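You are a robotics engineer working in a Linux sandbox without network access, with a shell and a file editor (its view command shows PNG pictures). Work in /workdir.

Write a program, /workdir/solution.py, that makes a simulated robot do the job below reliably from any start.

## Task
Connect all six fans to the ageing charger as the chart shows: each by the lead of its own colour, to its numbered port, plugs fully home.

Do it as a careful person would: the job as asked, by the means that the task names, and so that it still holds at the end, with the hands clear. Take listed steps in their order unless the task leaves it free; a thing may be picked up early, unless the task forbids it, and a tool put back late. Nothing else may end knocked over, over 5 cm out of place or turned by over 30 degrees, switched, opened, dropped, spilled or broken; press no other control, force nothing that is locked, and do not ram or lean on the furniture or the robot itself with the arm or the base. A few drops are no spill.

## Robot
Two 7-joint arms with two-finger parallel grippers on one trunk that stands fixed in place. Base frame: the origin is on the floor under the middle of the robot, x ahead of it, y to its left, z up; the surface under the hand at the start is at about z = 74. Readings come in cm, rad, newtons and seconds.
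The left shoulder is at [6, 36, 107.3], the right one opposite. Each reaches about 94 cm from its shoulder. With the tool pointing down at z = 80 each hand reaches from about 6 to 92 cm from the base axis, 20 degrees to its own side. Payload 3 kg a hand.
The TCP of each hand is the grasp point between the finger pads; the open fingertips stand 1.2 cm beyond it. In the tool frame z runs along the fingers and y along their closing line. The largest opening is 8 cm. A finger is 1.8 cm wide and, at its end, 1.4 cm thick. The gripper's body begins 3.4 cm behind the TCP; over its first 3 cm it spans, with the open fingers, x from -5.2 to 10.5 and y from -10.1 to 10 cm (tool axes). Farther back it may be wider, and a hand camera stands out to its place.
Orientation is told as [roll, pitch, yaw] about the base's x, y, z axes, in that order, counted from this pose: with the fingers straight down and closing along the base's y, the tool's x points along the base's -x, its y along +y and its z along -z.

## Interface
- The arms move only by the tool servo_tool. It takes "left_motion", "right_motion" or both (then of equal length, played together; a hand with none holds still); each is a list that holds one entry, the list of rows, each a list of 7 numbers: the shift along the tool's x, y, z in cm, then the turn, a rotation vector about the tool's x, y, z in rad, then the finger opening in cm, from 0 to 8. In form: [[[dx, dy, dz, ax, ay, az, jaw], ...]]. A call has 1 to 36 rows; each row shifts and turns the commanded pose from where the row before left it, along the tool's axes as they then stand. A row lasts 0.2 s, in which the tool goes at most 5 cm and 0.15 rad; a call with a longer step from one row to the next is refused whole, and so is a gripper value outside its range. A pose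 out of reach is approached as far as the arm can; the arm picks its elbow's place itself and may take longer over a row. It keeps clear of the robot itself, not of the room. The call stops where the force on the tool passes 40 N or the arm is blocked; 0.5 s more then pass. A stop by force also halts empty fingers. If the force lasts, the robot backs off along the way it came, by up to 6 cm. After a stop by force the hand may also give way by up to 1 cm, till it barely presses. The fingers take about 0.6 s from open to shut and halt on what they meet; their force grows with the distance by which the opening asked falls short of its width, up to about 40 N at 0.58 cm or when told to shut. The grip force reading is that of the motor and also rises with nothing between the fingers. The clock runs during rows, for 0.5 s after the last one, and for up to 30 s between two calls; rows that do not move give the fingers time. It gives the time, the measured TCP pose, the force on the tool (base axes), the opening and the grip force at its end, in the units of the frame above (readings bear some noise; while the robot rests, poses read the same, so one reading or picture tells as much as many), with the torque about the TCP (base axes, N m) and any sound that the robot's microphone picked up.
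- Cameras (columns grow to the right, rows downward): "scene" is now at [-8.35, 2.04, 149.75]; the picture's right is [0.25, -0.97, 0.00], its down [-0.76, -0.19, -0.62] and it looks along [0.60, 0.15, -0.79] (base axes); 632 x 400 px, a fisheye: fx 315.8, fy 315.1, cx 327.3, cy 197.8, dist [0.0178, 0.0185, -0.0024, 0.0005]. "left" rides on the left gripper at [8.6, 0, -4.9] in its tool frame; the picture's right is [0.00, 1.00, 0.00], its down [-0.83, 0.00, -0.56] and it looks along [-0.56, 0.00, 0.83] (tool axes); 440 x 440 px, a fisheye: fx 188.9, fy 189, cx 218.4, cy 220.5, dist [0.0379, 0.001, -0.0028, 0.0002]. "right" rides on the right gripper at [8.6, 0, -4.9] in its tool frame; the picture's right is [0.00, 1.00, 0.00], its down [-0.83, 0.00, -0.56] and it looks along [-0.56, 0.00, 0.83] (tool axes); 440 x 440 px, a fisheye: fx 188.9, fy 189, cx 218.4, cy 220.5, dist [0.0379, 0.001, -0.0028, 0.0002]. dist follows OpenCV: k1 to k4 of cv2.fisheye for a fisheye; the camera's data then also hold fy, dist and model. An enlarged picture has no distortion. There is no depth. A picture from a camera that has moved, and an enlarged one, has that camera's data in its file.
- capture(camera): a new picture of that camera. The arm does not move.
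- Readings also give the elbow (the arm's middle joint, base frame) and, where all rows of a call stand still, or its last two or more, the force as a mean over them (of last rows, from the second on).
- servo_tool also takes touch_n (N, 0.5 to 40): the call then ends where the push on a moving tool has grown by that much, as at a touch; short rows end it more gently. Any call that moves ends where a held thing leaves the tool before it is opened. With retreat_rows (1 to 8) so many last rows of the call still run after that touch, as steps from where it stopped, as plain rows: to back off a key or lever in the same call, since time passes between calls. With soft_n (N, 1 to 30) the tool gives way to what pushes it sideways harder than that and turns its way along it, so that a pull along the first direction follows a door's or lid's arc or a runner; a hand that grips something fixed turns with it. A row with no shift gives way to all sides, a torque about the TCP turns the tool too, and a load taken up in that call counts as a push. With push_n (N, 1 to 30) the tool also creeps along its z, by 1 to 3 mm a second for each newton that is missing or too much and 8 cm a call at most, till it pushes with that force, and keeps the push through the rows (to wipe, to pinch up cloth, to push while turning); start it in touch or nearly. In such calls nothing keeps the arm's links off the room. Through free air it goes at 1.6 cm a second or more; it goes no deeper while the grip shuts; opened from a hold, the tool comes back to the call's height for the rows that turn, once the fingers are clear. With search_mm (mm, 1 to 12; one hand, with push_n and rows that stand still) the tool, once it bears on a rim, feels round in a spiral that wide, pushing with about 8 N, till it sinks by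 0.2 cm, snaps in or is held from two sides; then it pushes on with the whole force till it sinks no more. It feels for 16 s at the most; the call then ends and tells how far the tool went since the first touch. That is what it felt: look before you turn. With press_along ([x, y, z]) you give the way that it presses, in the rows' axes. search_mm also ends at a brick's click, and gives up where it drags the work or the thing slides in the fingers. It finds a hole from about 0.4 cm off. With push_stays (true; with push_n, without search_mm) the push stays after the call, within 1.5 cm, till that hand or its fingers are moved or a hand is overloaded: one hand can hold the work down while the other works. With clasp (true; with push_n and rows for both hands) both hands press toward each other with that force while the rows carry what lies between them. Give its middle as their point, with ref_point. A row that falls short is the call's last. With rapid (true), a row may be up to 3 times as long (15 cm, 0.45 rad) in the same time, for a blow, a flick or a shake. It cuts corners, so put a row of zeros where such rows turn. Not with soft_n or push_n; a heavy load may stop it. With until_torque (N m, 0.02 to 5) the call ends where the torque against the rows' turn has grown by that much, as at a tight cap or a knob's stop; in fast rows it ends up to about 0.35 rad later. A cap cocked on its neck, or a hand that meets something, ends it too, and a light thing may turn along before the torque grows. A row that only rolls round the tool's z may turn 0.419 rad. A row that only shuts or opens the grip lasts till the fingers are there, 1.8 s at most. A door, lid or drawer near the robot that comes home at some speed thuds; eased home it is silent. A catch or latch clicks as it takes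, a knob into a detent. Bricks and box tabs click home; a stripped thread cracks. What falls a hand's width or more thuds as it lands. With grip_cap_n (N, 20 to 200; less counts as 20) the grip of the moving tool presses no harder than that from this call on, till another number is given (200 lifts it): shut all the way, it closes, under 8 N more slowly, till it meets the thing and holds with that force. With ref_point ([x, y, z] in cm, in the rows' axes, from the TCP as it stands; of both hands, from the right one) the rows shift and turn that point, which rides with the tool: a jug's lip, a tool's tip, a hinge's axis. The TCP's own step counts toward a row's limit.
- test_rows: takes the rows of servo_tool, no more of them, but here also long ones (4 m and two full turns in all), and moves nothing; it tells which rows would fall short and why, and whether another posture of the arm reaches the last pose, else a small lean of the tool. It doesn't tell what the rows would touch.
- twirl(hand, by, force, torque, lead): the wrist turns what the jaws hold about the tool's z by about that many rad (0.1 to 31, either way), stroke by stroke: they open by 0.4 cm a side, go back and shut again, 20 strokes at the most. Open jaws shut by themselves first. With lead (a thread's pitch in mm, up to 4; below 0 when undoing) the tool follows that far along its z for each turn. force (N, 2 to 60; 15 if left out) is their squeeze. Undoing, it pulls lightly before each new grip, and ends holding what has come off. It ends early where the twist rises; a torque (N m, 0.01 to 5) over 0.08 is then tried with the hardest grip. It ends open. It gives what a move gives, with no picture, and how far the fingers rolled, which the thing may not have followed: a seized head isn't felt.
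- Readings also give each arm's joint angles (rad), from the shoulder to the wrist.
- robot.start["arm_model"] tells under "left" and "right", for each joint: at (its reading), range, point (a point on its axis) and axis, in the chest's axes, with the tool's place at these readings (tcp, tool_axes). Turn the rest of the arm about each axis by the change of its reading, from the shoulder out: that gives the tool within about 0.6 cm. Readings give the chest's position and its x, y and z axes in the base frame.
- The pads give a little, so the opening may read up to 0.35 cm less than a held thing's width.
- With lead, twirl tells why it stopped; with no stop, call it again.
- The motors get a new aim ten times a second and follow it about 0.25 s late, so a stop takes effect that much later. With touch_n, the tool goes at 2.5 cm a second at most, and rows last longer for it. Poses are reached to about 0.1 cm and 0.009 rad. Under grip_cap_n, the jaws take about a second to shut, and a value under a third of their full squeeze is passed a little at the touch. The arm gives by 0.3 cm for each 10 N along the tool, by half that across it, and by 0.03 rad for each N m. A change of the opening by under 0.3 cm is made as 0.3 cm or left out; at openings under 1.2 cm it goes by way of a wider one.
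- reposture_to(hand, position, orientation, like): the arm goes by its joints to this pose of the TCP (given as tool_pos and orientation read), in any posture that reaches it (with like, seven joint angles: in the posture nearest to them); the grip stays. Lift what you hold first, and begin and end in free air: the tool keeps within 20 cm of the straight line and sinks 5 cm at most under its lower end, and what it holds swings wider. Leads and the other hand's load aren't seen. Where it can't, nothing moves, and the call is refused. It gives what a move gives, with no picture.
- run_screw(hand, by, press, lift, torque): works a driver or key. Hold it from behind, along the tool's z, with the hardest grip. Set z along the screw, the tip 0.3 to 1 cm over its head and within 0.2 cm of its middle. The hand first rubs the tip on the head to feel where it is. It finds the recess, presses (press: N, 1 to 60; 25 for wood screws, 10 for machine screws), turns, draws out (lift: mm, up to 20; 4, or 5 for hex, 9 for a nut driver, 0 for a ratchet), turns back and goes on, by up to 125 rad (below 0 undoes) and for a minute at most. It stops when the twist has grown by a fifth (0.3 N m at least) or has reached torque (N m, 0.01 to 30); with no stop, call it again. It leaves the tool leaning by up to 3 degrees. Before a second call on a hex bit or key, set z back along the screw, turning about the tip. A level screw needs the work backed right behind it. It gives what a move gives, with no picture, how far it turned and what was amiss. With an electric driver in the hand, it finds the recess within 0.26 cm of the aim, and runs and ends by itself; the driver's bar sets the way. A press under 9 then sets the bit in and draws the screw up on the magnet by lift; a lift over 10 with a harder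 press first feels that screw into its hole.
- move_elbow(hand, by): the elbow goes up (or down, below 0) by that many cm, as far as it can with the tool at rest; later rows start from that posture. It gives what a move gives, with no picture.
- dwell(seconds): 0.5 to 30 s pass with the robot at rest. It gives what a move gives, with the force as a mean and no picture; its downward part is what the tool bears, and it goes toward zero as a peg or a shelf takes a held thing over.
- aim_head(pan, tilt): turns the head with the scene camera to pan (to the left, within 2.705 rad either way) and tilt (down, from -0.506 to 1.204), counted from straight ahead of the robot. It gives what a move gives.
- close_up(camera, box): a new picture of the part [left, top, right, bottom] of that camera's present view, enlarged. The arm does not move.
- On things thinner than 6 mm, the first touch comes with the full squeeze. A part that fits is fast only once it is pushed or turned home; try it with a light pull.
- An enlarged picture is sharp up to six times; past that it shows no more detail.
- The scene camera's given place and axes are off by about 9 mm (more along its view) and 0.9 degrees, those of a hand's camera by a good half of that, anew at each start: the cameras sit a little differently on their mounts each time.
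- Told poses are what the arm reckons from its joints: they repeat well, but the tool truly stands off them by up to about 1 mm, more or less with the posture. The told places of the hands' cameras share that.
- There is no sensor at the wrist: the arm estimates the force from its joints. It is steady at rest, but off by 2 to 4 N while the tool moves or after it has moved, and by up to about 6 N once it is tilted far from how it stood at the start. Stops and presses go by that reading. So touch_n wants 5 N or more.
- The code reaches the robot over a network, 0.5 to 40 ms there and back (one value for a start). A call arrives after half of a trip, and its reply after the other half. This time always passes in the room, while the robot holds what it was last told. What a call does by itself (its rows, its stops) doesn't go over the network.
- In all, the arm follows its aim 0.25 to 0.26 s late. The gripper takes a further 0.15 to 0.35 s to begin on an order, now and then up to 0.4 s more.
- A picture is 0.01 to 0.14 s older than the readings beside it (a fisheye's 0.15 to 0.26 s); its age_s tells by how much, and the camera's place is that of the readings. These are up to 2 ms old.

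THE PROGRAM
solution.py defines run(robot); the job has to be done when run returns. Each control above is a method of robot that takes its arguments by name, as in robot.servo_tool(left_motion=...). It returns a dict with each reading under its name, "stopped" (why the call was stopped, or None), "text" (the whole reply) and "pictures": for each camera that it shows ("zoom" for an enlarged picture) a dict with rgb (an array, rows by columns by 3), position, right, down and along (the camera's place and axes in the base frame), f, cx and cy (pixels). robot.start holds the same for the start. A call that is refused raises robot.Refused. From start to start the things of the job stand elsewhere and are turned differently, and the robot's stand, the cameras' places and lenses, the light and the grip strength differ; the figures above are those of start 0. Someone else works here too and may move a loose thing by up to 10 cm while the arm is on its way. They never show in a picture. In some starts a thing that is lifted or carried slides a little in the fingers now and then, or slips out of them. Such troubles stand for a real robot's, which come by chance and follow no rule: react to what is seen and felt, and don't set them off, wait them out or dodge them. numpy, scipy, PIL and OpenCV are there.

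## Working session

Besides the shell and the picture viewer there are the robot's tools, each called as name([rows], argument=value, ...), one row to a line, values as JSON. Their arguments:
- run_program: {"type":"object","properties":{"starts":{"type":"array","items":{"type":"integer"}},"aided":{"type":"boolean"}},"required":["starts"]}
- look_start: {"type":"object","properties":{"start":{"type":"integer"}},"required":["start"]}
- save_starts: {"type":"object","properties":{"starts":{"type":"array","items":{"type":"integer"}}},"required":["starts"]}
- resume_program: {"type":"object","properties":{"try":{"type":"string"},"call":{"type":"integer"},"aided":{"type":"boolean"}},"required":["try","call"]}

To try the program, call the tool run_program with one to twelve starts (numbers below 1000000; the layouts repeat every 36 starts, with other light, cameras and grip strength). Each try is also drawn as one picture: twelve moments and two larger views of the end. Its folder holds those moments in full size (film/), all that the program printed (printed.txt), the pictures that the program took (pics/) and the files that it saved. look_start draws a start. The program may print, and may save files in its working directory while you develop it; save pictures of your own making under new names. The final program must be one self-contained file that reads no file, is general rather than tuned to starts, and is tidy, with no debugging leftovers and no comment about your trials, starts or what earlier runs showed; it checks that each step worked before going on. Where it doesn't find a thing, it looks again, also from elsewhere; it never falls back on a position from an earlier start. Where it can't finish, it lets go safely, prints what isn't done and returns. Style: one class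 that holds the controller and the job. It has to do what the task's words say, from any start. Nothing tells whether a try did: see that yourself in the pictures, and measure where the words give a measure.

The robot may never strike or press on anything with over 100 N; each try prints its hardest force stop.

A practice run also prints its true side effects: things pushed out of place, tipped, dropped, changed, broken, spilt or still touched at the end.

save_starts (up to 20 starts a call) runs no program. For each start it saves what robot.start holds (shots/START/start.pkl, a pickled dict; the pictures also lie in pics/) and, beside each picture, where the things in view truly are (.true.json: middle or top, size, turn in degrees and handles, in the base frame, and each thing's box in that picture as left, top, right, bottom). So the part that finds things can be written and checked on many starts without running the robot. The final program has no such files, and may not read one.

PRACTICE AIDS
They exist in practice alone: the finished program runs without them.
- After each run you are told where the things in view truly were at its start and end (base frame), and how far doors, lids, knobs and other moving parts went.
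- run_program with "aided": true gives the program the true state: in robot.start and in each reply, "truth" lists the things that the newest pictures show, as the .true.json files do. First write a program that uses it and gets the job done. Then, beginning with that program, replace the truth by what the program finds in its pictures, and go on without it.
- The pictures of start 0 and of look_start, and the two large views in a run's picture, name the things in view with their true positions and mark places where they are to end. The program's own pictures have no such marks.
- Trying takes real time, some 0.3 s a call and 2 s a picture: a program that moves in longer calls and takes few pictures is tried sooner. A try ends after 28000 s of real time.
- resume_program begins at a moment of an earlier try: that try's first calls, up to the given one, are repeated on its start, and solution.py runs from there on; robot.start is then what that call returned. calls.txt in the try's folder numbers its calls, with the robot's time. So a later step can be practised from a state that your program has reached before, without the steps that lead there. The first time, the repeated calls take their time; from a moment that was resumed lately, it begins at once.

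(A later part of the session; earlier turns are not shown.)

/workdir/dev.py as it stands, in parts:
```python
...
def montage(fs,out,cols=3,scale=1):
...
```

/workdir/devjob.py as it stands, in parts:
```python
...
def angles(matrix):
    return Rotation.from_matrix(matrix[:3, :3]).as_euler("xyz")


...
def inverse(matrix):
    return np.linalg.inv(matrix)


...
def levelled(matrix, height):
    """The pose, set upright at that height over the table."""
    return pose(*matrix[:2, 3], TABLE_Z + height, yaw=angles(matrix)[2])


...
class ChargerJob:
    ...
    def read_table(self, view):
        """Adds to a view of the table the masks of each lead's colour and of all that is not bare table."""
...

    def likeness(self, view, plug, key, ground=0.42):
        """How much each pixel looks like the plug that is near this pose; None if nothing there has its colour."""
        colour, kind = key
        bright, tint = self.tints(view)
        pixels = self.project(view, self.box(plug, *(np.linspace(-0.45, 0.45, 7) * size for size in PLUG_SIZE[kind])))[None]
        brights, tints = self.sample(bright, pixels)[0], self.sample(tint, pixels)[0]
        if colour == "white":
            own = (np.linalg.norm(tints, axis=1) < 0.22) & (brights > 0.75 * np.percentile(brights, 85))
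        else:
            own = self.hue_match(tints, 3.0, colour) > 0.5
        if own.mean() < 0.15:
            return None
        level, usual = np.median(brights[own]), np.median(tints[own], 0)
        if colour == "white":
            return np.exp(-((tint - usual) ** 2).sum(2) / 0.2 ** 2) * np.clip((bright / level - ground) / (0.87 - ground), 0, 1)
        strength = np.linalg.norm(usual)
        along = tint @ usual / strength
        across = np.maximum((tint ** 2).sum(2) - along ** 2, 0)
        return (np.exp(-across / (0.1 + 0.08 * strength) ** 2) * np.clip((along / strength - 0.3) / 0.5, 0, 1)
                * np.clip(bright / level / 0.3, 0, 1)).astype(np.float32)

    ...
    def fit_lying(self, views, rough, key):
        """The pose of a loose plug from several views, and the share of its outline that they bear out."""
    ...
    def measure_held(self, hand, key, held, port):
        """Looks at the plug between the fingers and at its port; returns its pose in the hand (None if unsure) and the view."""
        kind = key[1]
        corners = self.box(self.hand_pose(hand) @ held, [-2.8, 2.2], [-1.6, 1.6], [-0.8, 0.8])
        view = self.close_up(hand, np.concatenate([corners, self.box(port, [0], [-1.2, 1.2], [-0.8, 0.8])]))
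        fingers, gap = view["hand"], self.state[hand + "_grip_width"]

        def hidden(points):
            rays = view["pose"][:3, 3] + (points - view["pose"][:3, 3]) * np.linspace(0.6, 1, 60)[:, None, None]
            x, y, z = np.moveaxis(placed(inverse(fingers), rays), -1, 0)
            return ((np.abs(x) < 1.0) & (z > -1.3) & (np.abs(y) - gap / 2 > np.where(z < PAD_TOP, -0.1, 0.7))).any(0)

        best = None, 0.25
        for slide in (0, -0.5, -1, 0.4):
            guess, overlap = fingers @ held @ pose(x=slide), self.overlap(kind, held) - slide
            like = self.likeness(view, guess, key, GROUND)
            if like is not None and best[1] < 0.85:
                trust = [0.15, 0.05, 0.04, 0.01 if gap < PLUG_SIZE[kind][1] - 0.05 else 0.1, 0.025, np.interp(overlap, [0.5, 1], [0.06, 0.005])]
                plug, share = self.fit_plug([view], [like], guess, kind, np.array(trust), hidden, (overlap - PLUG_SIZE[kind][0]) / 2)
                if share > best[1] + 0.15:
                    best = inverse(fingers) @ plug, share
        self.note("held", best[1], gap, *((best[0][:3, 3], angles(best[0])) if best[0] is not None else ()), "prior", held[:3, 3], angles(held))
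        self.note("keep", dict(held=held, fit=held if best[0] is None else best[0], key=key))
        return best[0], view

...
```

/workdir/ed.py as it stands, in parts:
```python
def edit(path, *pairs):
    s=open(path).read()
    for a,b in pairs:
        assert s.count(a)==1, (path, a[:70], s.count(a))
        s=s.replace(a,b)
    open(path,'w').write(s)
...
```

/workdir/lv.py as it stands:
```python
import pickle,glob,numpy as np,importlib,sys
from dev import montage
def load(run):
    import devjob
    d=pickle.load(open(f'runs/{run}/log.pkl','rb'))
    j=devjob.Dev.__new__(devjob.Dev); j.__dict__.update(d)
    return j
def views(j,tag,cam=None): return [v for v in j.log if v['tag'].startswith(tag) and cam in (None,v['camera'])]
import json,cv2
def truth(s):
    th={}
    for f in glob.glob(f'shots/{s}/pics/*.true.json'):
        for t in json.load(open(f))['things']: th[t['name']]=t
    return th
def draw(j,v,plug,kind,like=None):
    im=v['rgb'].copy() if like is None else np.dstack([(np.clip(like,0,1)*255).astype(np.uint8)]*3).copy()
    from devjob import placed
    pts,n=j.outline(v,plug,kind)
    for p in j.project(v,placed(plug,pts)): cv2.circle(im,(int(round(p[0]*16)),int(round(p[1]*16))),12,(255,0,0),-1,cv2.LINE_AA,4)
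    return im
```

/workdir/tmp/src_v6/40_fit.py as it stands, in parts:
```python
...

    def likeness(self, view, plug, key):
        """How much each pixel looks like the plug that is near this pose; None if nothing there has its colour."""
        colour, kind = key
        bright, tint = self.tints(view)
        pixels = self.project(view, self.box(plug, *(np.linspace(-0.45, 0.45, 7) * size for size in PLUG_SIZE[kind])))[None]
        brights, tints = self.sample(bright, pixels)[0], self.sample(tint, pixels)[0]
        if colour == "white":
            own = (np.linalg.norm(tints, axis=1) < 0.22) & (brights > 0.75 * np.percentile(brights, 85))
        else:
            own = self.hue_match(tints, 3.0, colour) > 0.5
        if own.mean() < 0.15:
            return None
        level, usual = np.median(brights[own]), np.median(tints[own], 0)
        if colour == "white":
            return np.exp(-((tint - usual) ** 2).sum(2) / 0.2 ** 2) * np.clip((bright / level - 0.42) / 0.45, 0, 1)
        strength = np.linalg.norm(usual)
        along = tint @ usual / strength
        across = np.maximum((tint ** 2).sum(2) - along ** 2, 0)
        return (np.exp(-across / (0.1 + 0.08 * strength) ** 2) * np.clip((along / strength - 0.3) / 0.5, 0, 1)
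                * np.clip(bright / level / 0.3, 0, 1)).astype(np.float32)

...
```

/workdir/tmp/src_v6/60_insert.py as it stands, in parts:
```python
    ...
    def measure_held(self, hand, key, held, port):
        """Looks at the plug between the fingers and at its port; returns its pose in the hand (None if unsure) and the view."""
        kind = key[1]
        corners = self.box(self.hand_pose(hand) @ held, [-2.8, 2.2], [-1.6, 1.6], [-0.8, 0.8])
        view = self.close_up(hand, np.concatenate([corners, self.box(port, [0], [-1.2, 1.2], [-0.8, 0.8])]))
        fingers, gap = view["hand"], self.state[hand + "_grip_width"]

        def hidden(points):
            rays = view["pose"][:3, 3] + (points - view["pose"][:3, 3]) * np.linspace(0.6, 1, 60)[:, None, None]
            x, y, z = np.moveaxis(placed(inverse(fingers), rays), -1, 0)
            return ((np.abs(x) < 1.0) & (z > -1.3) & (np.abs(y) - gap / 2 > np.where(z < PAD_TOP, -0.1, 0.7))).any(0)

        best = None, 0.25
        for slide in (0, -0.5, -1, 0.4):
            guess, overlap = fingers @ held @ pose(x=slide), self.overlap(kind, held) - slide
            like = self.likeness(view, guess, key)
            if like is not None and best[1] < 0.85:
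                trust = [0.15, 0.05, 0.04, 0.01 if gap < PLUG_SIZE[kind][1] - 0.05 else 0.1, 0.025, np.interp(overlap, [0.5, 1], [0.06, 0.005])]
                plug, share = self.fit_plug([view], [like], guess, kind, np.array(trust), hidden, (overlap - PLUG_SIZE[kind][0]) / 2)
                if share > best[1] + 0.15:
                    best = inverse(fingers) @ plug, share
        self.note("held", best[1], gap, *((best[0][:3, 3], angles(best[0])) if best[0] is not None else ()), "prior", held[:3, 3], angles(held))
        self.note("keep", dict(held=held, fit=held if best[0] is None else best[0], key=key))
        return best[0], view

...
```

```bash
cd /workdir; python3 - <<'E'
from ed import *
edit('src/40_fit.py',('def likeness(self, view, plug, key, ground=0.42):','def likeness(self, view, plug, key):'),
('np.clip((bright / level - ground) / (0.87 - ground), 0, 1)','np.clip((bright / level - 0.42) / 0.45, 0, 1)'))
edit('src/60_insert.py',('like = self.likeness(view, guess, key, GROUND)','like = self.likeness(view, guess, key)'),
('''                    best = inverse(fingers) @ plug, share
''','''                    best = inverse(fingers) @ plug, share
                elif best[0] is None:
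                    best = held, best[1]
'''),('(None if unsure)','(None if it isn\'t that plug)'))
E
./build.sh t3.py; cat > tmp/g4.py <<'E'
from lv import *
from devjob import *
import sys,os,re,time
for run in sorted(os.path.basename(r) for r in glob.glob('runs/037_*')):
    j=load(run); j.note=lambda *a:None
    low={int(l.split()[1][1:]):l for l in open(f'runs/{run}/notes.txt') if len(l.split())>7 and l.split()[2]=='inspect' and float(l.split()[6])<0.9}
    for i,v in enumerate(j.log):
        if v['call'] in low and 'plug' in v:
            vs=[j.read_table(x) for x in j.log[i-2:i+1]]
            j.seated=v['seated']; j.bench=v['bench']
            t=time.time(); p,s=j.fit_lying(vs,levelled(v['plug'],0.5),v['key'])
            print(run,v['call'],v['key'],low[v['call']].split()[6],angles(v['plug']),'->',round(s,2),angles(p),(p-v['plug'])[:3,3],round(time.time()-t,1))
E
PYTHONPATH=$PYTHONPATH:. python3 tmp/g4.py
```

```text
037_start38 279 ('green', 'wide') 0.737 [-0.075 -0.004 -0.554] -> 0.74 [-0.081 -0.004 -0.554] [-0.003  0.002  0.001] 1.0
037_start38 327 ('white', 'wide') 0.873 [ 0.008  0.133 -0.452] -> 0.87 [ 0.008  0.133 -0.452] [ 0. -0.  0.] 1.0
037_start38 409 ('yellow', 'wide') 0.786 [ 0.019  0.017 -0.501] -> 0.79 [ 0.02   0.017 -0.501] [ 0.001  0.    -0.   ] 1.1
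037_start40 37 ('white', 'narrow') 0.881 [0.009 0.003 0.197] -> 0.89 [0.009 0.003 0.197] [-0.001 -0.     0.001] 1.0
037_start40 284 ('white', 'wide') 0.667 [-0.019  0.015  0.223] -> 0.67 [0.001 0.014 0.224] [ 0.001 -0.002 -0.004] 1.2
037_start40 321 ('blue', 'wide') 0.882 [-0.035  0.099  0.401] -> 0.88 [-0.033  0.099  0.402] [ 0.001 -0.    -0.   ] 1.1
037_start43 64 ('white', 'narrow') 0.881 [0.032 0.046 0.298] -> 0.88 [0.03  0.046 0.298] [-0.  0.  0.] 1.0
037_start43 84 ('white', 'narrow') 0.888 [0.042 0.049 0.315] -> 0.89 [0.039 0.05  0.315] [0. 0. 0.] 1.0
037_start43 243 ('green', 'narrow') 0.833 [-0.015 -0.01  -0.482] -> 0.83 [-0.012 -0.009 -0.482] [ 0.001 -0.     0.   ] 1.0
037_start43 276 ('white', 'wide') 0.898 [-0.01   0.013  0.284] -> 0.9 [-0.005  0.013  0.284] [ 0.  0. -0.] 1.0
037_start43 305 ('blue', 'wide') 0.763 [0.218 0.029 2.976] -> 0.86 [ 0.009  0.015 -0.164] [-0.018 -0.01   0.007] 1.0
037_start43 404 ('pink', 'wide') 0.832 [ 0.056  0.02  -0.735] -> 0.84 [ 0.058  0.019 -0.735] [-0.     0.001 -0.   ] 1.0
037_start44 293 ('blue', 'wide') 0.864 [-0.042  0.017 -0.308] -> 0.87 [-0.047  0.016 -0.308] [ 0.    -0.001 -0.   ] 1.0
037_start44 328 ('white', 'wide') 0.886 [ 0.032  0.011 -0.186] -> 0.89 [ 0.032  0.011 -0.186] [ 0.    -0.    -0.001] 1.1
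037_start46 66 ('white', 'narrow') 0.884 [ 0.02  -0.003  0.526] -> 0.88 [ 0.019 -0.003  0.527] [ 0. -0. -0.] 1.1
037_start46 406 ('white', 'wide') 0.86 [-0.032  0.009  0.523] -> 0.86 [-0.032  0.009  0.523] [ 0.001  0.    -0.001] 1.0
037_start48 258 ('green', 'narrow') 0.897 [ 0.049 -0.011 -0.22 ] -> 0.9 [ 0.048 -0.012 -0.22 ] [-0.     0.     0.001] 1.0
037_start48 349 ('white', 'wide') 0.886 [0.04  0.008 0.39 ] -> 0.89 [0.041 0.009 0.39 ] [0. 0. 0.] 1.1
037_start48 396 ('pink', 'wide') 0.868 [ 0.002  0.012 -1.152] -> 0.87 [ 0.002  0.012 -1.152] [ 0.    -0.001  0.   ] 1.0
037_start51 365 ('white', 'wide') 0.87 [0.035 0.004 0.082] -> 0.87 [0.037 0.003 0.082] [-0.  0.  0.] 1.1
037_start51 400 ('yellow', 'wide') 0.848 [0.028 0.013 0.125] -> 0.85 [0.028 0.013 0.125] [ 0. -0.  0.] 1.1
037_start51 435 ('pink', 'wide') 0.765 [-0.068  0.     2.857] -> 0.89 [ 0.058 -0.001 -0.285] [-0.008  0.005 -0.003] 1.1
037_start51 443 ('pink', 'wide') 0.889 [ 0.043  0.014 -0.284] -> 0.89 [ 0.042  0.014 -0.284] [-0.  0. -0.] 1.1
```

run_program(starts=[42,45,47,50,52,53,72,73,75,82,84,85])

```text
start 42: the program ran to its end; ended at 593 s after 455 calls; force stops 0; side effects: none; picture: runs/038_start42/film.png
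truly, at the start (base frame, cm): blue charge lead middle [43.4, 24.9, 74.2]; blue wide plug middle [57.3, 24.0, 74.4], turned -85.0 degrees; blue narrow plug middle [56.9, 28.0, 74.4], turned -85.0 degrees; yellow charge lead middle [38.3, 18.0, 74.2]; yellow wide plug middle [51.5, 13.6, 74.4], turned -100.0 degrees; yellow narrow plug middle [52.2, 17.6, 74.4], turned -100.0 degrees; green charge lead middle [44.3, 10.2, 74.2]; green wide plug middle [57.5, 5.9, 74.4], turned -100.0 degrees; green narrow plug middle [58.1, 9.8, 74.4], turned -100.0 degrees; purple charge lead middle [42.3, -8.7, 74.2]; purple wide plug middle [53.7, -3.1, 74.4], turned -90.0 degrees; purple narrow plug middle [56.9, -6.7, 74.4], turned -73.0 degrees; white charge lead middle [36.9, -10.3, 74.3]; white wide plug middle [50.7, -10.4, 74.5], turned -99.0 degrees; white narrow plug middle [50.1, -14.8, 74.4], turned -93.0 degrees; pink charge lead middle [43.9, -22.1, 74.2]
truly, at the end (base frame, cm): blue charge lead middle [49.6, 18.7, 76.2]; blue wide plug middle [61.7, 6.5, 78.0], turned -90.0 degrees; blue narrow plug middle [61.9, 30.4, 79.0], turned -90.0 degrees; yellow charge lead middle [49.7, 11.4, 75.9]; yellow wide plug middle [61.7, 0.4, 78.0], turned -89.0 degrees; yellow narrow plug middle [61.9, 23.4, 79.0], turned -90.0 degrees; green charge lead middle [48.6, 14.6, 75.7]; green wide plug middle [61.7, 9.5, 78.0], turned -92.0 degrees; green narrow plug middle [61.9, 16.4, 79.0], turned -90.0 degrees; purple charge lead middle [48.8, -11.7, 75.9]; purple wide plug middle [61.8, -5.5, 78.0], turned -90.0 degrees; purple narrow plug middle [61.9, -12.5, 79.0], turned -90.0 degrees; white charge lead middle [49.5, -8.1, 76.0]; white wide plug middle [61.8, 3.5,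 78.0], turned -90.0 degrees; white narrow plug middle [61.9, -19.5, 79.0], turned -90.0 degrees; pink charge lead middle [49.6, -14.8, 76.3]
All six fans are connected as the chart shows.
seated 12 attempts 12 real 572

start 45: the program ran to its end; ended at 552 s after 445 calls; force stops 0; side effects: none; picture: runs/038_start45/film.png
truly, at the start (base frame, cm): blue charge lead middle [54.5, 33.5, 74.2]; blue wide plug middle [68.4, 32.5, 74.4], turned -86.0 degrees; blue narrow plug middle [68.1, 36.5, 74.4], turned -86.0 degrees; yellow charge lead middle [54.6, 22.9, 74.2]; yellow wide plug middle [68.5, 21.3, 74.4], turned -88.0 degrees; yellow narrow plug middle [68.3, 25.3, 74.4], turned -88.0 degrees; green charge lead middle [50.5, 16.5, 74.2]; green wide plug middle [63.5, 11.6, 74.4], turned -102.0 degrees; green narrow plug middle [64.3, 15.5, 74.4], turned -102.0 degrees; purple charge lead middle [51.1, 5.0, 74.2]; purple wide plug middle [65.0, 3.4, 74.4], turned -105.0 degrees; purple narrow plug middle [63.9, -0.4, 74.4], turned -105.0 degrees; white charge lead middle [50.0, -7.8, 74.2]; white wide plug middle [63.9, -7.1, 74.4], turned -96.0 degrees; white narrow plug middle [63.5, -11.1, 74.4], turned -96.0 degrees; pink charge lead middle [49.2, -16.9, 74.2]
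truly, at the end (base frame, cm): blue charge lead middle [59.7, 23.8, 76.1]; blue wide plug middle [71.8, 11.5, 78.0], turned -90.0 degrees; blue narrow plug middle [71.9, 35.5, 79.0], turned -90.0 degrees; yellow charge lead middle [59.6, 17.0, 75.9]; yellow wide plug middle [71.7, 5.5, 78.0], turned -90.0 degrees; yellow narrow plug middle [71.9, 28.5, 79.0], turned -90.0 degrees; green charge lead middle [58.9, 20.7, 75.7]; green wide plug middle [71.7, 14.5, 77.9], turned -90.0 degrees; green narrow plug middle [71.9, 21.5, 79.0], turned -90.0 degrees; purple charge lead middle [58.4, -4.5, 75.9]; purple wide plug middle [71.7, -0.6, 78.0], turned -86.0 degrees; purple narrow plug middle [71.9, -7.4, 79.0], turned -90.0 degrees; white charge lead middle [59.8, -4.7, 76.1]; white wide plug middle [71.7, 8.5, 78.0], turned -90.0 degrees; white narrow plug middle [71.9, -14.5, 79.0], turned -90.0 degrees; pink charge lead middle [59.6, -8.5, 76.3]
All six fans are connected as the chart shows.
seated 12 attempts 12 real 544

start 47: the program ran to its end; ended at 620 s after 481 calls; force stops 0; side effects: none; picture: runs/038_start47/film.png
truly, at the start (base frame, cm): blue charge lead middle [40.9, 30.3, 74.2]; blue wide plug middle [53.5, 24.4, 74.4], turned -107.0 degrees; blue narrow plug middle [54.6, 28.3, 74.4], turned -107.0 degrees; yellow charge lead middle [45.6, 21.6, 74.3]; yellow wide plug middle [58.6, 18.7, 74.4], turned -103.0 degrees; yellow narrow plug middle [59.5, 22.6, 74.4], turned -103.0 degrees; green charge lead middle [44.4, 13.1, 74.2]; green wide plug middle [57.2, 7.6, 74.4], turned -105.0 degrees; green narrow plug middle [58.2, 11.4, 74.4], turned -105.0 degrees; purple charge lead middle [48.5, -1.9, 74.2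]; purple wide plug middle [62.4, -0.7, 74.4], turned -93.0 degrees; purple narrow plug middle [62.0, -4.6, 74.4], turned -95.0 degrees; white charge lead middle [46.1, -7.1, 74.3]; white wide plug middle [59.4, -11.7, 74.4], turned -116.0 degrees; white narrow plug middle [57.3, -15.2, 74.4], turned -118.0 degrees; pink charge lead middle [41.2, -28.1, 74.2]
truly, at the end (base frame, cm): blue charge lead middle [54.6, 18.7, 76.1]; blue wide plug middle [66.8, 6.5, 78.0], turned -90.0 degrees; blue narrow plug middle [66.9, 30.5, 79.0], turned -90.0 degrees; yellow charge lead middle [56.0, 12.0, 76.4]; yellow wide plug middle [66.7, 0.5, 77.9], turned -89.0 degrees; yellow narrow plug middle [66.9, 23.4, 79.0], turned -90.0 degrees; green charge lead middle [53.5, 13.9, 75.8]; green wide plug middle [66.7, 9.5, 78.0], turned -90.0 degrees; green narrow plug middle [66.9, 16.5, 79.0], turned -90.0 degrees; purple charge lead middle [54.9, -7.8, 75.8]; purple wide plug middle [66.7, -5.6, 78.0], turned -86.0 degrees; purple narrow plug middle [66.9, -12.4, 79.0], turned -90.0 degrees; white charge lead middle [54.5, -8.2, 76.0]; white wide plug middle [66.7, 3.5, 78.0], turned -90.0 degrees; white narrow plug middle [66.9, -19.5, 79.0], turned -90.0 degrees; pink charge lead middle [54.7, -14.8, 76.1]
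All six fans are connected as the chart shows.
seated 12 attempts 13 real 592

start 50: the program ran to its end; ended at 641 s after 504 calls; force stops 0; side effects: none; picture: runs/038_start50/film.png
truly, at the start (base frame, cm): blue charge lead middle [43.3, 11.6, 74.2]; blue wide plug middle [57.0, 8.7, 74.4], turned -94.0 degrees; blue narrow plug middle [57.2, 12.7, 74.4], turned -94.0 degrees; yellow charge lead middle [46.1, -1.3, 74.2]; yellow wide plug middle [59.9, 0.5, 74.4], turned -75.0 degrees; yellow narrow plug middle [58.8, 4.4, 74.4], turned -74.0 degrees; green charge lead middle [48.3, -8.2, 74.3]; green wide plug middle [61.6, -12.1, 74.4], turned -98.0 degrees; green narrow plug middle [62.1, -8.1, 74.4], turned -98.0 degrees; purple charge lead middle [46.5, -20.0, 74.2]; purple wide plug middle [60.3, -18.1, 74.4], turned -91.0 degrees; purple narrow plug middle [60.3, -22.1, 74.4], turned -91.0 degrees; white charge lead middle [44.5, -30.5, 74.3]; white wide plug middle [57.7, -25.9, 74.4], turned -83.0 degrees; white narrow plug middle [58.3, -29.7, 74.4], turned -78.0 degrees; pink charge lead middle [51.1, -29.5, 74.3]
truly, at the end (base frame, cm): blue charge lead middle [54.6, 2.5, 76.2]; blue wide plug middle [66.7, -8.4, 78.0], turned -93.0 degrees; blue narrow plug middle [66.9, 15.5, 79.0], turned -90.0 degrees; yellow charge lead middle [54.8, -1.7, 76.3]; yellow wide plug middle [66.8, -14.5, 78.0], turned -90.0 degrees; yellow narrow plug middle [66.9, 8.5, 79.0], turned -90.0 degrees; green charge lead middle [53.4, -1.5, 75.8]; green wide plug middle [66.7, -5.4, 78.0], turned -93.0 degrees; green narrow plug middle [66.9, 1.5, 79.0], turned -90.0 degrees; purple charge lead middle [53.7, -25.8, 75.6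]; purple wide plug middle [66.7, -20.5, 77.9], turned -90.0 degrees; purple narrow plug middle [66.9, -27.5, 79.0], turned -90.0 degrees; white charge lead middle [54.9, -22.2, 75.9]; white wide plug middle [66.7, -11.5, 78.0], turned -90.0 degrees; white narrow plug middle [66.7, -34.4, 79.0], turned -92.0 degrees; pink charge lead middle [54.7, -29.8, 76.2]
All six fans are connected as the chart shows.
seated 12 attempts 13 real 628

start 52: the program ran to its end; ended at 671 s after 518 calls; force stops 0; side effects: none; picture: runs/038_start52/film.png
truly, at the start (base frame, cm): blue charge lead middle [47.5, 18.4, 74.2]; blue wide plug middle [61.3, 16.6, 74.4], turned -89.0 degrees; blue narrow plug middle [61.2, 20.6, 74.4], turned -89.0 degrees; yellow charge lead middle [47.7, -0.3, 74.3]; yellow wide plug middle [61.2, 3.1, 74.4], turned -70.0 degrees; yellow narrow plug middle [59.6, 6.8, 74.4], turned -68.0 degrees; green charge lead middle [46.5, 0.2, 74.3]; green wide plug middle [58.8, -6.3, 74.4], turned -109.0 degrees; green narrow plug middle [60.0, -2.8, 74.4], turned -107.0 degrees; purple charge lead middle [45.0, -12.3, 74.2]; purple wide plug middle [58.9, -14.1, 74.4], turned -106.0 degrees; purple narrow plug middle [57.7, -17.9, 74.4], turned -106.0 degrees; white charge lead middle [46.4, -26.0, 74.2]; white wide plug middle [60.1, -23.6, 74.4], turned -88.0 degrees; white narrow plug middle [60.2, -27.6, 74.4], turned -88.0 degrees; pink charge lead middle [48.0, -43.4, 74.2]
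truly, at the end (base frame, cm): blue charge lead middle [54.6, 8.7, 76.1]; blue wide plug middle [66.7, -3.5, 77.9], turned -90.0 degrees; blue narrow plug middle [66.9, 20.5, 79.0], turned -90.0 degrees; yellow charge lead middle [54.7, 2.2, 76.0]; yellow wide plug middle [66.7, -9.6, 77.9], turned -88.0 degrees; yellow narrow plug middle [66.9, 13.4, 79.0], turned -90.0 degrees; green charge lead middle [54.1, 2.3, 75.4]; green wide plug middle [66.7, -0.5, 77.9], turned -91.0 degrees; green narrow plug middle [66.9, 6.5, 79.0], turned -90.0 degrees; purple charge lead middle [53.5, -19.8, 75.7]; purple wide plug middle [66.7, -15.6, 78.0], turned -87.0 degrees; purple narrow plug middle [66.9, -22.5, 79.0], turned -90.0 degrees; white charge lead middle [54.5, -18.0, 76.1]; white wide plug middle [66.8, -6.5, 78.0], turned -90.0 degrees; white narrow plug middle [66.9, -29.4, 79.0], turned -90.0 degrees; pink charge lead middle [54.7, -24.8, 76.2]
All six fans are connected as the chart shows.
seated 12 attempts 14 real 652

start 53: the program ran to its end; ended at 673 s after 532 calls; force stops 0; side effects: none; picture: runs/038_start53/film.png
truly, at the start (base frame, cm): blue charge lead middle [37.3, 18.9, 74.1]; blue wide plug middle [50.7, 22.6, 74.4], turned -66.0 degrees; blue narrow plug middle [49.1, 26.3, 74.4], turned -66.0 degrees; yellow charge lead middle [46.6, 17.0, 74.2]; yellow wide plug middle [60.3, 19.8, 74.4], turned -70.0 degrees; yellow narrow plug middle [58.9, 23.5, 74.4], turned -70.0 degrees; green charge lead middle [48.9, 7.4, 74.2]; green wide plug middle [62.0, 2.6, 74.4], turned -102.0 degrees; green narrow plug middle [62.8, 6.6, 74.4], turned -102.0 degrees; purple charge lead middle [48.8, -7.0, 74.2];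 purple wide plug middle [61.9, -2.1, 74.4], turned -78.0 degrees; purple narrow plug middle [62.7, -6.0, 74.4], turned -80.0 degrees; white charge lead middle [49.1, -5.9, 74.3]; white wide plug middle [61.1, -12.8, 74.4], turned -125.0 degrees; white narrow plug middle [58.8, -16.0, 74.4], turned -125.0 degrees; pink charge lead middle [45.0, -19.5, 74.2]
truly, at the end (base frame, cm): blue charge lead middle [54.6, 18.4, 76.2]; blue wide plug middle [66.8, 6.5, 78.0], turned -90.0 degrees; blue narrow plug middle [66.9, 30.5, 79.0], turned -90.0 degrees; yellow charge lead middle [54.5, 12.2, 76.2]; yellow wide plug middle [66.7, 0.5, 78.0], turned -90.0 degrees; yellow narrow plug middle [66.9, 23.5, 79.0], turned -90.0 degrees; green charge lead middle [53.4, 12.6, 75.7]; green wide plug middle [66.7, 9.5, 77.9], turned -90.0 degrees; green narrow plug middle [66.9, 16.5, 79.0], turned -90.0 degrees; purple charge lead middle [53.7, -8.9, 75.7]; purple wide plug middle [66.7, -5.6, 78.0], turned -86.0 degrees; purple narrow plug middle [66.9, -12.4, 79.0], turned -90.0 degrees; white charge lead middle [55.8, -10.8, 76.3]; white wide plug middle [66.7, 3.5, 78.0], turned -91.0 degrees; white narrow plug middle [66.9, -19.5, 79.0], turned -90.0 degrees; pink charge lead middle [54.7, -14.7, 76.2]
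All six fans are connected as the chart shows.
seated 12 attempts 16 real 662

start 72: the program ran to its end; ended at 620 s after 481 calls; force stops 0; side effects: none; picture: runs/038_start72/film.png
truly, at the start (base frame, cm): blue charge lead middle [46.4, 25.7, 74.2]; blue wide plug middle [60.2, 24.0, 74.4], turned -89.0 degrees; blue narrow plug middle [60.1, 28.0, 74.4], turned -89.0 degrees; yellow charge lead middle [46.9, 14.4, 74.2]; yellow wide plug middle [60.6, 11.9, 74.4], turned -92.0 degrees; yellow narrow plug middle [60.7, 15.9, 74.4], turned -92.0 degrees; green charge lead middle [44.9, -6.9, 74.3]; green wide plug middle [58.5, -1.9, 74.4], turned -66.0 degrees; green narrow plug middle [54.9, 1.6, 74.4], turned -70.0 degrees; purple charge lead middle [45.9, -8.0, 74.3]; purple wide plug middle [59.6, -7.9, 74.4], turned -85.0 degrees; purple narrow plug middle [59.4, -11.4, 74.4], turned -97.0 degrees; white charge lead middle [49.9, -28.9, 74.2]; white wide plug middle [60.7, -20.1, 74.4], turned -57.0 degrees; white narrow plug middle [62.8, -23.5, 74.4], turned -57.0 degrees; pink charge lead middle [42.7, -33.3, 74.4]
truly, at the end (base frame, cm): blue charge lead middle [54.6, 13.7, 76.1]; blue wide plug middle [66.8, 1.5, 78.0], turned -90.0 degrees; blue narrow plug middle [66.9, 25.5, 79.0], turned -90.0 degrees; yellow charge lead middle [54.6, 7.1, 76.0]; yellow wide plug middle [66.7, -4.6, 78.0], turned -87.0 degrees; yellow narrow plug middle [66.9, 18.5, 79.0], turned -90.0 degrees; green charge lead middle [54.3, 4.3, 75.8]; green wide plug middle [66.8, 4.5, 78.0], turned -90.0 degrees; green narrow plug middle [66.9, 11.5, 79.0], turned -90.0 degrees; purple charge lead middle [55.6, -8.4, 75.8];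 purple wide plug middle [66.7, -10.6, 78.0], turned -88.0 degrees; purple narrow plug middle [66.9, -17.5, 79.0], turned -90.0 degrees; white charge lead middle [54.6, -13.4, 76.0]; white wide plug middle [66.8, -1.5, 78.0], turned -90.0 degrees; white narrow plug middle [66.9, -24.5, 79.0], turned -90.0 degrees; pink charge lead middle [54.6, -19.9, 76.1]
All six fans are connected as the chart shows.
seated 12 attempts 13 real 594

start 73: the program ran to its end; ended at 603 s after 479 calls; force stops 0; side effects: none; picture: runs/038_start73/film.png
truly, at the start (base frame, cm): blue charge lead middle [45.4, 10.7, 74.2]; blue wide plug middle [58.8, 14.0, 74.4], turned -67.0 degrees; blue narrow plug middle [57.5, 17.8, 74.4], turned -67.0 degrees; yellow charge lead middle [43.9, 3.1, 74.2]; yellow wide plug middle [58.0, 2.6, 74.4], turned -86.0 degrees; yellow narrow plug middle [57.1, 6.6, 74.4], turned -85.0 degrees; green charge lead middle [47.1, -7.1, 74.2]; green wide plug middle [60.9, -5.3, 74.4], turned -74.0 degrees; green narrow plug middle [59.7, -1.5, 74.4], turned -74.0 degrees; purple charge lead middle [48.5, -11.5, 74.3]; purple wide plug middle [62.0, -14.1, 74.4], turned -114.0 degrees; purple narrow plug middle [60.4, -17.7, 74.4], turned -114.0 degrees; white charge lead middle [38.6, -14.1, 74.2]; white wide plug middle [52.5, -13.7, 74.4], turned -97.0 degrees; white narrow plug middle [52.0, -17.6, 74.4], turned -97.0 degrees; pink charge lead middle [43.8, -31.9, 74.2]
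truly, at the end (base frame, cm): blue charge lead middle [54.6, 8.8, 76.2]; blue wide plug middle [66.8, -3.5, 78.0], turned -90.0 degrees; blue narrow plug middle [66.9, 20.5, 79.0], turned -90.0 degrees; yellow charge lead middle [54.6, 1.9, 76.1]; yellow wide plug middle [66.7, -9.5, 78.0], turned -89.0 degrees; yellow narrow plug middle [66.9, 13.5, 79.0], turned -90.0 degrees; green charge lead middle [53.5, 2.6, 75.7]; green wide plug middle [66.7, -0.5, 77.9], turned -90.0 degrees; green narrow plug middle [66.9, 6.4, 79.0], turned -90.0 degrees; purple charge lead middle [53.6, -19.6, 75.8]; purple wide plug middle [66.7, -15.6, 78.0], turned -86.0 degrees; purple narrow plug middle [66.9, -22.5, 79.0], turned -90.0 degrees; white charge lead middle [54.8, -18.5, 76.2]; white wide plug middle [66.7, -6.5, 78.0], turned -89.0 degrees; white narrow plug middle [66.9, -29.4, 79.0], turned -91.0 degrees; pink charge lead middle [54.7, -24.8, 76.2]
All six fans are connected as the chart shows.
seated 12 attempts 13 real 619

start 75: the program ran to its end; ended at 536 s after 418 calls; force stops 0; side effects: none; picture: runs/038_start75/film.png
truly, at the start (base frame, cm): blue charge lead middle [56.6, 19.9, 74.2]; blue wide plug middle [69.0, 13.4, 74.4], turned -109.0 degrees; blue narrow plug middle [70.3, 17.2, 74.4], turned -109.0 degrees; yellow charge lead middle [51.3, 1.5, 74.2]; yellow wide plug middle [65.1, -0.4, 74.4], turned -90.0 degrees; yellow narrow plug middle [65.1, 3.6, 74.4], turned -90.0 degrees; green charge lead middle [58.2, -10.5, 74.2]; green wide plug middle [72.1, -9.7, 74.4], turned -79.0 degrees; green narrow plug middle [71.2, -5.8, 74.4], turned -77.0 degrees; purple charge lead middle [56.9, -13.9, 74.3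]; purple wide plug middle [70.5, -13.6, 74.4], turned -100.0 degrees; purple narrow plug middle [70.5, -17.6, 74.4], turned -100.0 degrees; white charge lead middle [59.2, -30.3, 74.2]; white wide plug middle [70.9, -22.9, 74.4], turned -61.0 degrees; white narrow plug middle [72.6, -26.5, 74.4], turned -62.0 degrees; pink charge lead middle [48.2, -35.5, 74.2]
truly, at the end (base frame, cm): blue charge lead middle [64.6, 3.8, 76.2]; blue wide plug middle [76.8, -8.5, 78.0], turned -90.0 degrees; blue narrow plug middle [76.9, 15.5, 79.0], turned -90.0 degrees; yellow charge lead middle [64.6, -2.9, 76.1]; yellow wide plug middle [76.7, -14.6, 78.0], turned -87.0 degrees; yellow narrow plug middle [76.9, 8.5, 79.0], turned -90.0 degrees; green charge lead middle [63.5, -1.9, 75.8]; green wide plug middle [76.7, -5.4, 78.0], turned -91.0 degrees; green narrow plug middle [76.9, 1.5, 79.0], turned -90.0 degrees; purple charge lead middle [63.4, -24.0, 76.0]; purple wide plug middle [76.8, -20.5, 78.0], turned -90.0 degrees; purple narrow plug middle [76.9, -27.5, 79.0], turned -90.0 degrees; white charge lead middle [64.7, -24.8, 76.2]; white wide plug middle [76.7, -11.6, 78.0], turned -87.0 degrees; white narrow plug middle [76.9, -34.5, 79.0], turned -90.0 degrees; pink charge lead middle [64.9, -28.1, 75.9]
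All six fans are connected as the chart shows.
seated 12 attempts 12 real 544

start 82: the program ran to its end; ended at 1331 s after 990 calls; force stops 0; side effects: none; picture: runs/038_start82/film.png
truly, at the start (base frame, cm): blue charge lead middle [45.5, 21.7, 74.2]; blue wide plug middle [57.1, 13.9, 74.4], turned -116.0 degrees; blue narrow plug middle [58.8, 17.5, 74.4], turned -116.0 degrees; yellow charge lead middle [43.0, 8.3, 74.2]; yellow wide plug middle [56.7, 5.7, 74.4], turned -92.0 degrees; yellow narrow plug middle [56.8, 9.7, 74.4], turned -92.0 degrees; green charge lead middle [44.1, -1.9, 74.3]; green wide plug middle [58.2, -2.3, 74.4], turned -86.0 degrees; green narrow plug middle [57.3, 1.4, 74.4], turned -74.0 degrees; purple charge lead middle [45.0, -8.1, 74.2]; purple wide plug middle [58.2, -9.9, 74.4], turned -93.0 degrees; purple narrow plug middle [57.9, -13.7, 74.4], turned -101.0 degrees; white charge lead middle [44.2, -27.1, 74.2]; white wide plug middle [55.1, -18.4, 74.4], turned -60.0 degrees; white narrow plug middle [57.1, -21.8, 74.4], turned -60.0 degrees; pink charge lead middle [45.5, -41.6, 74.2]
truly, at the end (base frame, cm): blue charge lead middle [49.7, 8.2, 76.1]; blue wide plug middle [61.7, -3.6, 78.0], turned -86.0 degrees; blue narrow plug middle [61.9, 20.5, 79.0], turned -90.0 degrees; yellow charge lead middle [50.0, 2.8, 75.9]; yellow wide plug middle [61.7, -9.5, 77.9], turned -90.0 degrees; yellow narrow plug middle [61.9, 13.5, 79.0], turned -90.0 degrees; green charge lead middle [54.3, -5.6, 76.5]; green wide plug middle [61.7, -0.5, 78.0], turned 90.0 degrees; green narrow plug middle [61.9, 6.6, 79.0], turned -91.0 degrees; purple charge lead middle [51.7, -19.4, 75.6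]; purple wide plug middle [61.7, -15.5, 77.9], turned -90.0 degrees; purple narrow plug middle [61.9, -22.5, 79.0], turned -90.0 degrees; white charge lead middle [49.8, -18.1, 75.5]; white wide plug middle [61.7, -6.4, 77.9], turned -92.0 degrees; white narrow plug middle [61.9, -29.6, 79.0], turned -90.0 degrees; pink charge lead middle [50.0, -25.9, 75.8]
All six fans are connected as the chart shows.
seated 12 attempts 31 real 1363

start 84: the program ran to its end; ended at 781 s after 599 calls; force stops 0; side effects: none; picture: runs/038_start84/film.png
truly, at the start (base frame, cm): blue charge lead middle [42.9, 23.6, 74.3]; blue wide plug middle [56.9, 25.1, 74.4], turned -75.0 degrees; blue narrow plug middle [55.4, 29.1, 74.4], turned -81.0 degrees; yellow charge lead middle [44.1, 23.3, 74.2]; yellow wide plug middle [54.8, 14.1, 74.4], turned -121.0 degrees; yellow narrow plug middle [56.7, 17.7, 74.4], turned -122.0 degrees; green charge lead middle [46.1, 4.9, 74.2]; green wide plug middle [60.0, 4.5, 74.4], turned -83.0 degrees; green narrow plug middle [59.5, 8.5, 74.4], turned -83.0 degrees; purple charge lead middle [49.8, -7.7, 74.2]; purple wide plug middle [63.2, -4.2, 74.4], turned -84.0 degrees; purple narrow plug middle [63.6, -8.2, 74.4], turned -84.0 degrees; white charge lead middle [48.0, -22.5, 74.3]; white wide plug middle [59.4, -14.5, 74.4], turned -68.0 degrees; white narrow plug middle [61.0, -17.8, 74.4], turned -69.0 degrees; pink charge lead middle [46.6, -20.9, 74.3]
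truly, at the end (base frame, cm): blue charge lead middle [54.7, 18.6, 76.0]; blue wide plug middle [66.8, 6.5, 78.0], turned -90.0 degrees; blue narrow plug middle [66.9, 30.4, 79.0], turned -90.0 degrees; yellow charge lead middle [54.6, 11.7, 75.9]; yellow wide plug middle [66.7, 0.4, 78.0], turned -87.0 degrees; yellow narrow plug middle [66.9, 23.4, 79.0], turned -90.0 degrees; green charge lead middle [54.0, 10.1, 75.7]; green wide plug middle [66.7, 9.6, 78.0], turned -93.0 degrees; green narrow plug middle [66.9, 16.5, 79.0], turned -90.0 degrees; purple charge lead middle [53.6, -9.4, 75.4]; purple wide plug middle [66.7, -5.6, 78.0], turned -86.0 degrees; purple narrow plug middle [66.9, -12.5, 79.0], turned -90.0 degrees; white charge lead middle [54.7, -7.4, 76.0]; white wide plug middle [66.8, 3.5, 78.0], turned -90.0 degrees; white narrow plug middle [66.6, -19.4, 79.0], turned -91.0 degrees; pink charge lead middle [57.8, -14.0, 76.9]
All six fans are connected as the chart shows.
seated 12 attempts 18 real 802

start 85: the program crashed; ended at 32 s after 36 calls; force stops 0; side effects: none; picture: runs/038_start85/film.png
truly, at the start (base frame, cm): blue charge lead middle [58.4, 37.6, 74.2]; blue wide plug middle [69.7, 29.4, 74.4], turned -118.0 degrees; blue narrow plug middle [71.5, 32.9, 74.4], turned -118.0 degrees; yellow charge lead middle [51.6, 15.9, 74.2]; yellow wide plug middle [65.6, 16.0, 74.4], turned -81.0 degrees; yellow narrow plug middle [64.9, 19.9, 74.4], turned -81.0 degrees; green charge lead middle [57.4, 10.0, 74.2]; green wide plug middle [69.4, 7.8, 74.4], turned -120.0 degrees; green narrow plug middle [71.4, 11.3, 74.4], turned -120.0 degrees; purple charge lead middle [54.1, -4.9, 74.2]; purple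 wide plug middle [67.7, -2.0, 74.4], turned -86.0 degrees; purple narrow plug middle [67.9, -6.0, 74.4], turned -86.0 degrees; white charge lead middle [54.1, -18.2, 74.4]; white wide plug middle [66.6, -11.7, 74.4], turned -69.0 degrees; white narrow plug middle [67.5, -15.6, 74.4], turned -72.0 degrees; pink charge lead middle [51.1, -19.0, 74.2]
truly, at the end (base frame, cm): blue charge lead middle [58.4, 37.6, 74.2]; blue wide plug middle [69.7, 29.4, 74.4], turned -118.0 degrees; blue narrow plug middle [71.5, 32.9, 74.4], turned -118.0 degrees; yellow charge lead middle [51.6, 15.9, 74.2]; yellow wide plug middle [65.6, 16.0, 74.4], turned -81.0 degrees; yellow narrow plug middle [64.9, 19.9, 74.4], turned -81.0 degrees; green charge lead middle [57.4, 10.0, 74.2]; green wide plug middle [69.4, 7.8, 74.4], turned -120.0 degrees; green narrow plug middle [71.4, 11.3, 74.4], turned -120.0 degrees; purple charge lead middle [54.1, -4.9, 74.2]; purple wide plug middle [67.7, -2.0, 74.4], turned -86.0 degrees; purple narrow plug middle [67.9, -6.0, 74.4], turned -86.0 degrees; white charge lead middle [54.1, -18.2, 74.4]; white wide plug middle [66.6, -11.7, 74.4], turned -69.0 degrees; white narrow plug middle [67.5, -15.6, 74.4], turned -72.0 degrees; pink charge lead middle [51.1, -19.0, 74.2]
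Not done: the blue lead is not fully home in the charger.
Not done: the blue lead is not fully home in its fan.
Not done: the yellow lead is not fully home in the charger.
Not done: the yellow lead is not fully home in its fan.
Not done: the green lead is not fully home in the charger.
Not done: the green lead is not fully home in its fan.
Not done: the purple lead is not fully home in the charger.
Not done: the purple lead is not fully home in its fan.
Not done: the white lead is not fully home in the charger.
Not done: the white lead is not fully home in its fan.
Not done: the pink lead is not fully home in the charger.
Not done: the pink lead is not fully home in its fan.
Traceback (most recent call last):
  File "solution.py", line 1434, in run
    job.close_up("scene", job.box(job.bench, [-30, 5], [-36, 36], [0]), job.capture("scene"))
                          ~~~~~~~^^^^^^^^^^^^^^^^^^^^^^^^^^^^^^^^^^^^^
  File "solution.py", line 299, in box
    return placed(frame, grid(xs, ys, zs).reshape(-1, 3))
  File "solution.py", line 65, in placed
    return np.asarray(points, float) @ matrix[:3, :3].T + matrix[:3, 3]
                                       ~~~~~~^^^^^^^^
TypeError: 'NoneType' object is not subscriptable
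```

```bash
cd /workdir; ls runs/038_start85/pics | head -40 | tr '\n' ' '; cat > tmp/s1.py <<'E'
from lv import *
from devjob import *
j=load('038_start85')
ims=[]
for v in j.log[:7]:
    print(v['call'],v['rgb'].shape,v.get('model'),None if v['bench'] is None else v['bench'][:3,3])
    k=640/max(v['rgb'].shape[:2]); ims.append(cv2.resize(v['rgb'],None,fx=k,fy=k,interpolation=cv2.INTER_AREA))
montage(ims[:4],'tmp/m.png',cols=2)
E
PYTHONPATH=$PYTHONPATH:. python3 tmp/s1.py
```

```text
000_left.json 000_left.png 000_right.json 000_right.png 000_scene.json 000_scene.png 005_scene.json 005_scene.png 007_scene.json 007_scene.png 009_scene.json 009_scene.png 011_scene.json 011_scene.png 013_scene.json 013_scene.png 017_scene.json 017_scene.png 019_scene.json 019_scene.png 021_scene.json 021_scene.png 023_scene.json 023_scene.png 025_scene.json 025_scene.png 029_scene.json 029_scene.png 031_scene.json 031_scene.png 033_scene.json 033_scene.png 035_scene.json 035_scene.png 037_scene.json 037_scene.png 4 (400, 632, 3) fisheye None
6 (400, 632, 3) fisheye None
8 (400, 632, 3) fisheye None
10 (400, 632, 3) fisheye None
12 (400, 632, 3) fisheye None
16 (400, 632, 3) fisheye None
18 (400, 632, 3) fisheye None
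```

View /workdir/tmp/m.png

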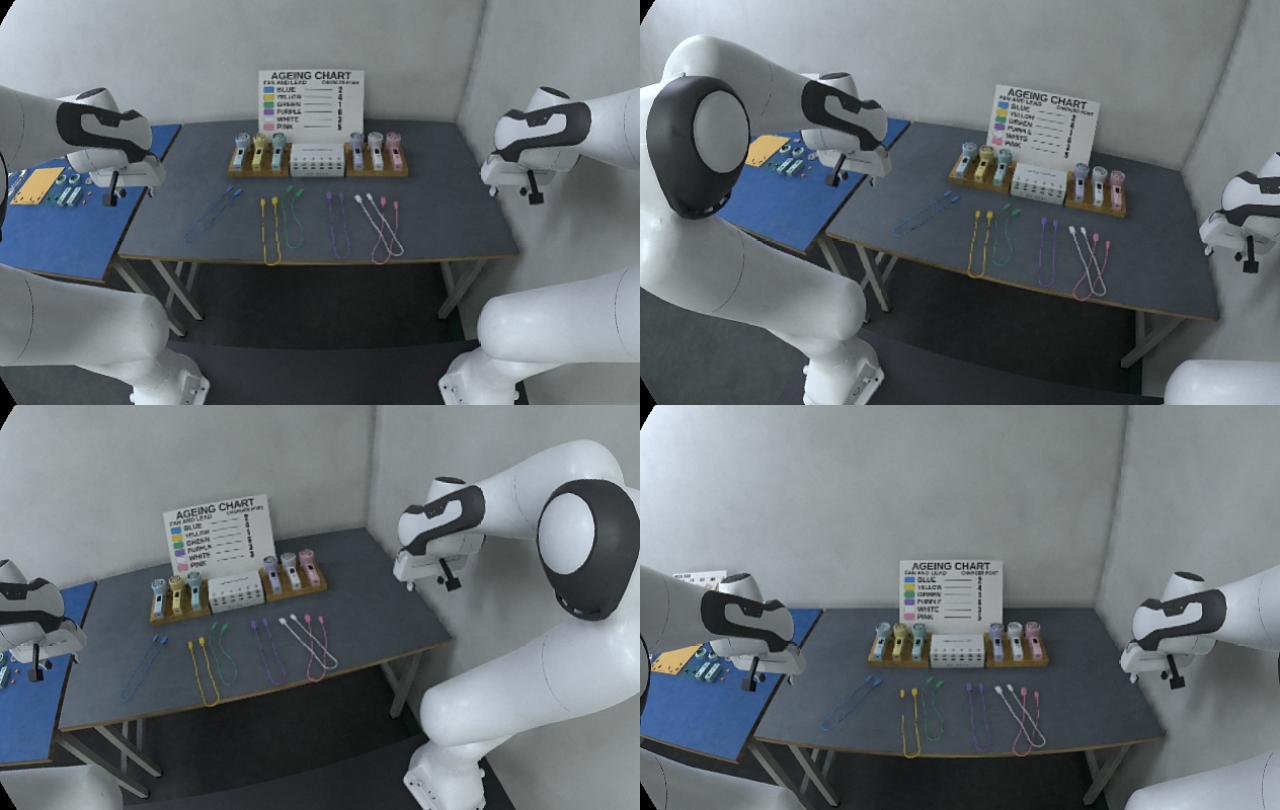

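save_starts(starts=[85,108,109,110,111,112,113,114,115,116,117,118,119,120,121,122,123,124,125,144])

```text
shots/85: start.pkl, pics/000_scene.true.json, pics/000_right.true.json, pics/000_left.true.json
shots/108: start.pkl, pics/000_scene.true.json, pics/000_right.true.json, pics/000_left.true.json
shots/109: start.pkl, pics/000_scene.true.json, pics/000_right.true.json, pics/000_left.true.json
shots/110: start.pkl, pics/000_scene.true.json, pics/000_right.true.json, pics/000_left.true.json
shots/111: start.pkl, pics/000_scene.true.json, pics/000_right.true.json, pics/000_left.true.json
shots/112: start.pkl, pics/000_scene.true.json, pics/000_right.true.json, pics/000_left.true.json
shots/113: start.pkl, pics/000_scene.true.json, pics/000_right.true.json, pics/000_left.true.json
shots/114: start.pkl, pics/000_scene.true.json, pics/000_right.true.json, pics/000_left.true.json
shots/115: start.pkl, pics/000_scene.true.json, pics/000_right.true.json, pics/000_left.true.json
shots/116: start.pkl, pics/000_scene.true.json, pics/000_right.true.json, pics/000_left.true.json
shots/117: start.pkl, pics/000_scene.true.json, pics/000_right.true.json, pics/000_left.true.json
shots/118: start.pkl, pics/000_scene.true.json, pics/000_right.true.json, pics/000_left.true.json
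shots/119: start.pkl, pics/000_scene.true.json, pics/000_right.true.json, pics/000_left.true.json
shots/120: start.pkl, pics/000_scene.true.json, pics/000_right.true.json, pics/000_left.true.json
shots/121: start.pkl, pics/000_scene.true.json, pics/000_right.true.json, pics/000_left.true.json
shots/122: start.pkl, pics/000_scene.true.json, pics/000_right.true.json, pics/000_left.true.json
shots/123: start.pkl, pics/000_scene.true.json, pics/000_right.true.json, pics/000_left.true.json
shots/124: start.pkl, pics/000_scene.true.json, pics/000_right.true.json, pics/000_left.true.json
shots/125: start.pkl, pics/000_scene.true.json, pics/000_right.true.json, pics/000_left.true.json
shots/144: start.pkl, pics/000_scene.true.json, pics/000_right.true.json, pics/000_left.true.json
```

save_starts(starts=[145,146,147,148,149,150,151,152,153,154,155,156,157,158,159,160,161,180,181,182])

```text
shots/145: start.pkl, pics/000_scene.true.json, pics/000_right.true.json, pics/000_left.true.json
shots/146: start.pkl, pics/000_scene.true.json, pics/000_right.true.json, pics/000_left.true.json
shots/147: start.pkl, pics/000_scene.true.json, pics/000_right.true.json, pics/000_left.true.json
shots/148: start.pkl, pics/000_scene.true.json, pics/000_right.true.json, pics/000_left.true.json
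shots/149: start.pkl, pics/000_scene.true.json, pics/000_right.true.json, pics/000_left.true.json
shots/150: start.pkl, pics/000_scene.true.json, pics/000_right.true.json, pics/000_left.true.json
shots/151: start.pkl, pics/000_scene.true.json, pics/000_right.true.json, pics/000_left.true.json
shots/152: start.pkl, pics/000_scene.true.json, pics/000_right.true.json, pics/000_left.true.json
shots/153: start.pkl, pics/000_scene.true.json, pics/000_right.true.json, pics/000_left.true.json
shots/154: start.pkl, pics/000_scene.true.json, pics/000_right.true.json, pics/000_left.true.json
shots/155: start.pkl, pics/000_scene.true.json, pics/000_right.true.json, pics/000_left.true.json
shots/156: start.pkl, pics/000_scene.true.json, pics/000_right.true.json, pics/000_left.true.json
shots/157: start.pkl, pics/000_scene.true.json, pics/000_right.true.json, pics/000_left.true.json
shots/158: start.pkl, pics/000_scene.true.json, pics/000_right.true.json, pics/000_left.true.json
shots/159: start.pkl, pics/000_scene.true.json, pics/000_right.true.json, pics/000_left.true.json
shots/160: start.pkl, pics/000_scene.true.json, pics/000_right.true.json, pics/000_left.true.json
shots/161: start.pkl, pics/000_scene.true.json, pics/000_right.true.json, pics/000_left.true.json
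shots/180: start.pkl, pics/000_scene.true.json, pics/000_right.true.json, pics/000_left.true.json
shots/181: start.pkl, pics/000_scene.true.json, pics/000_right.true.json, pics/000_left.true.json
shots/182: start.pkl, pics/000_scene.true.json, pics/000_right.true.json, pics/000_left.true.json
```

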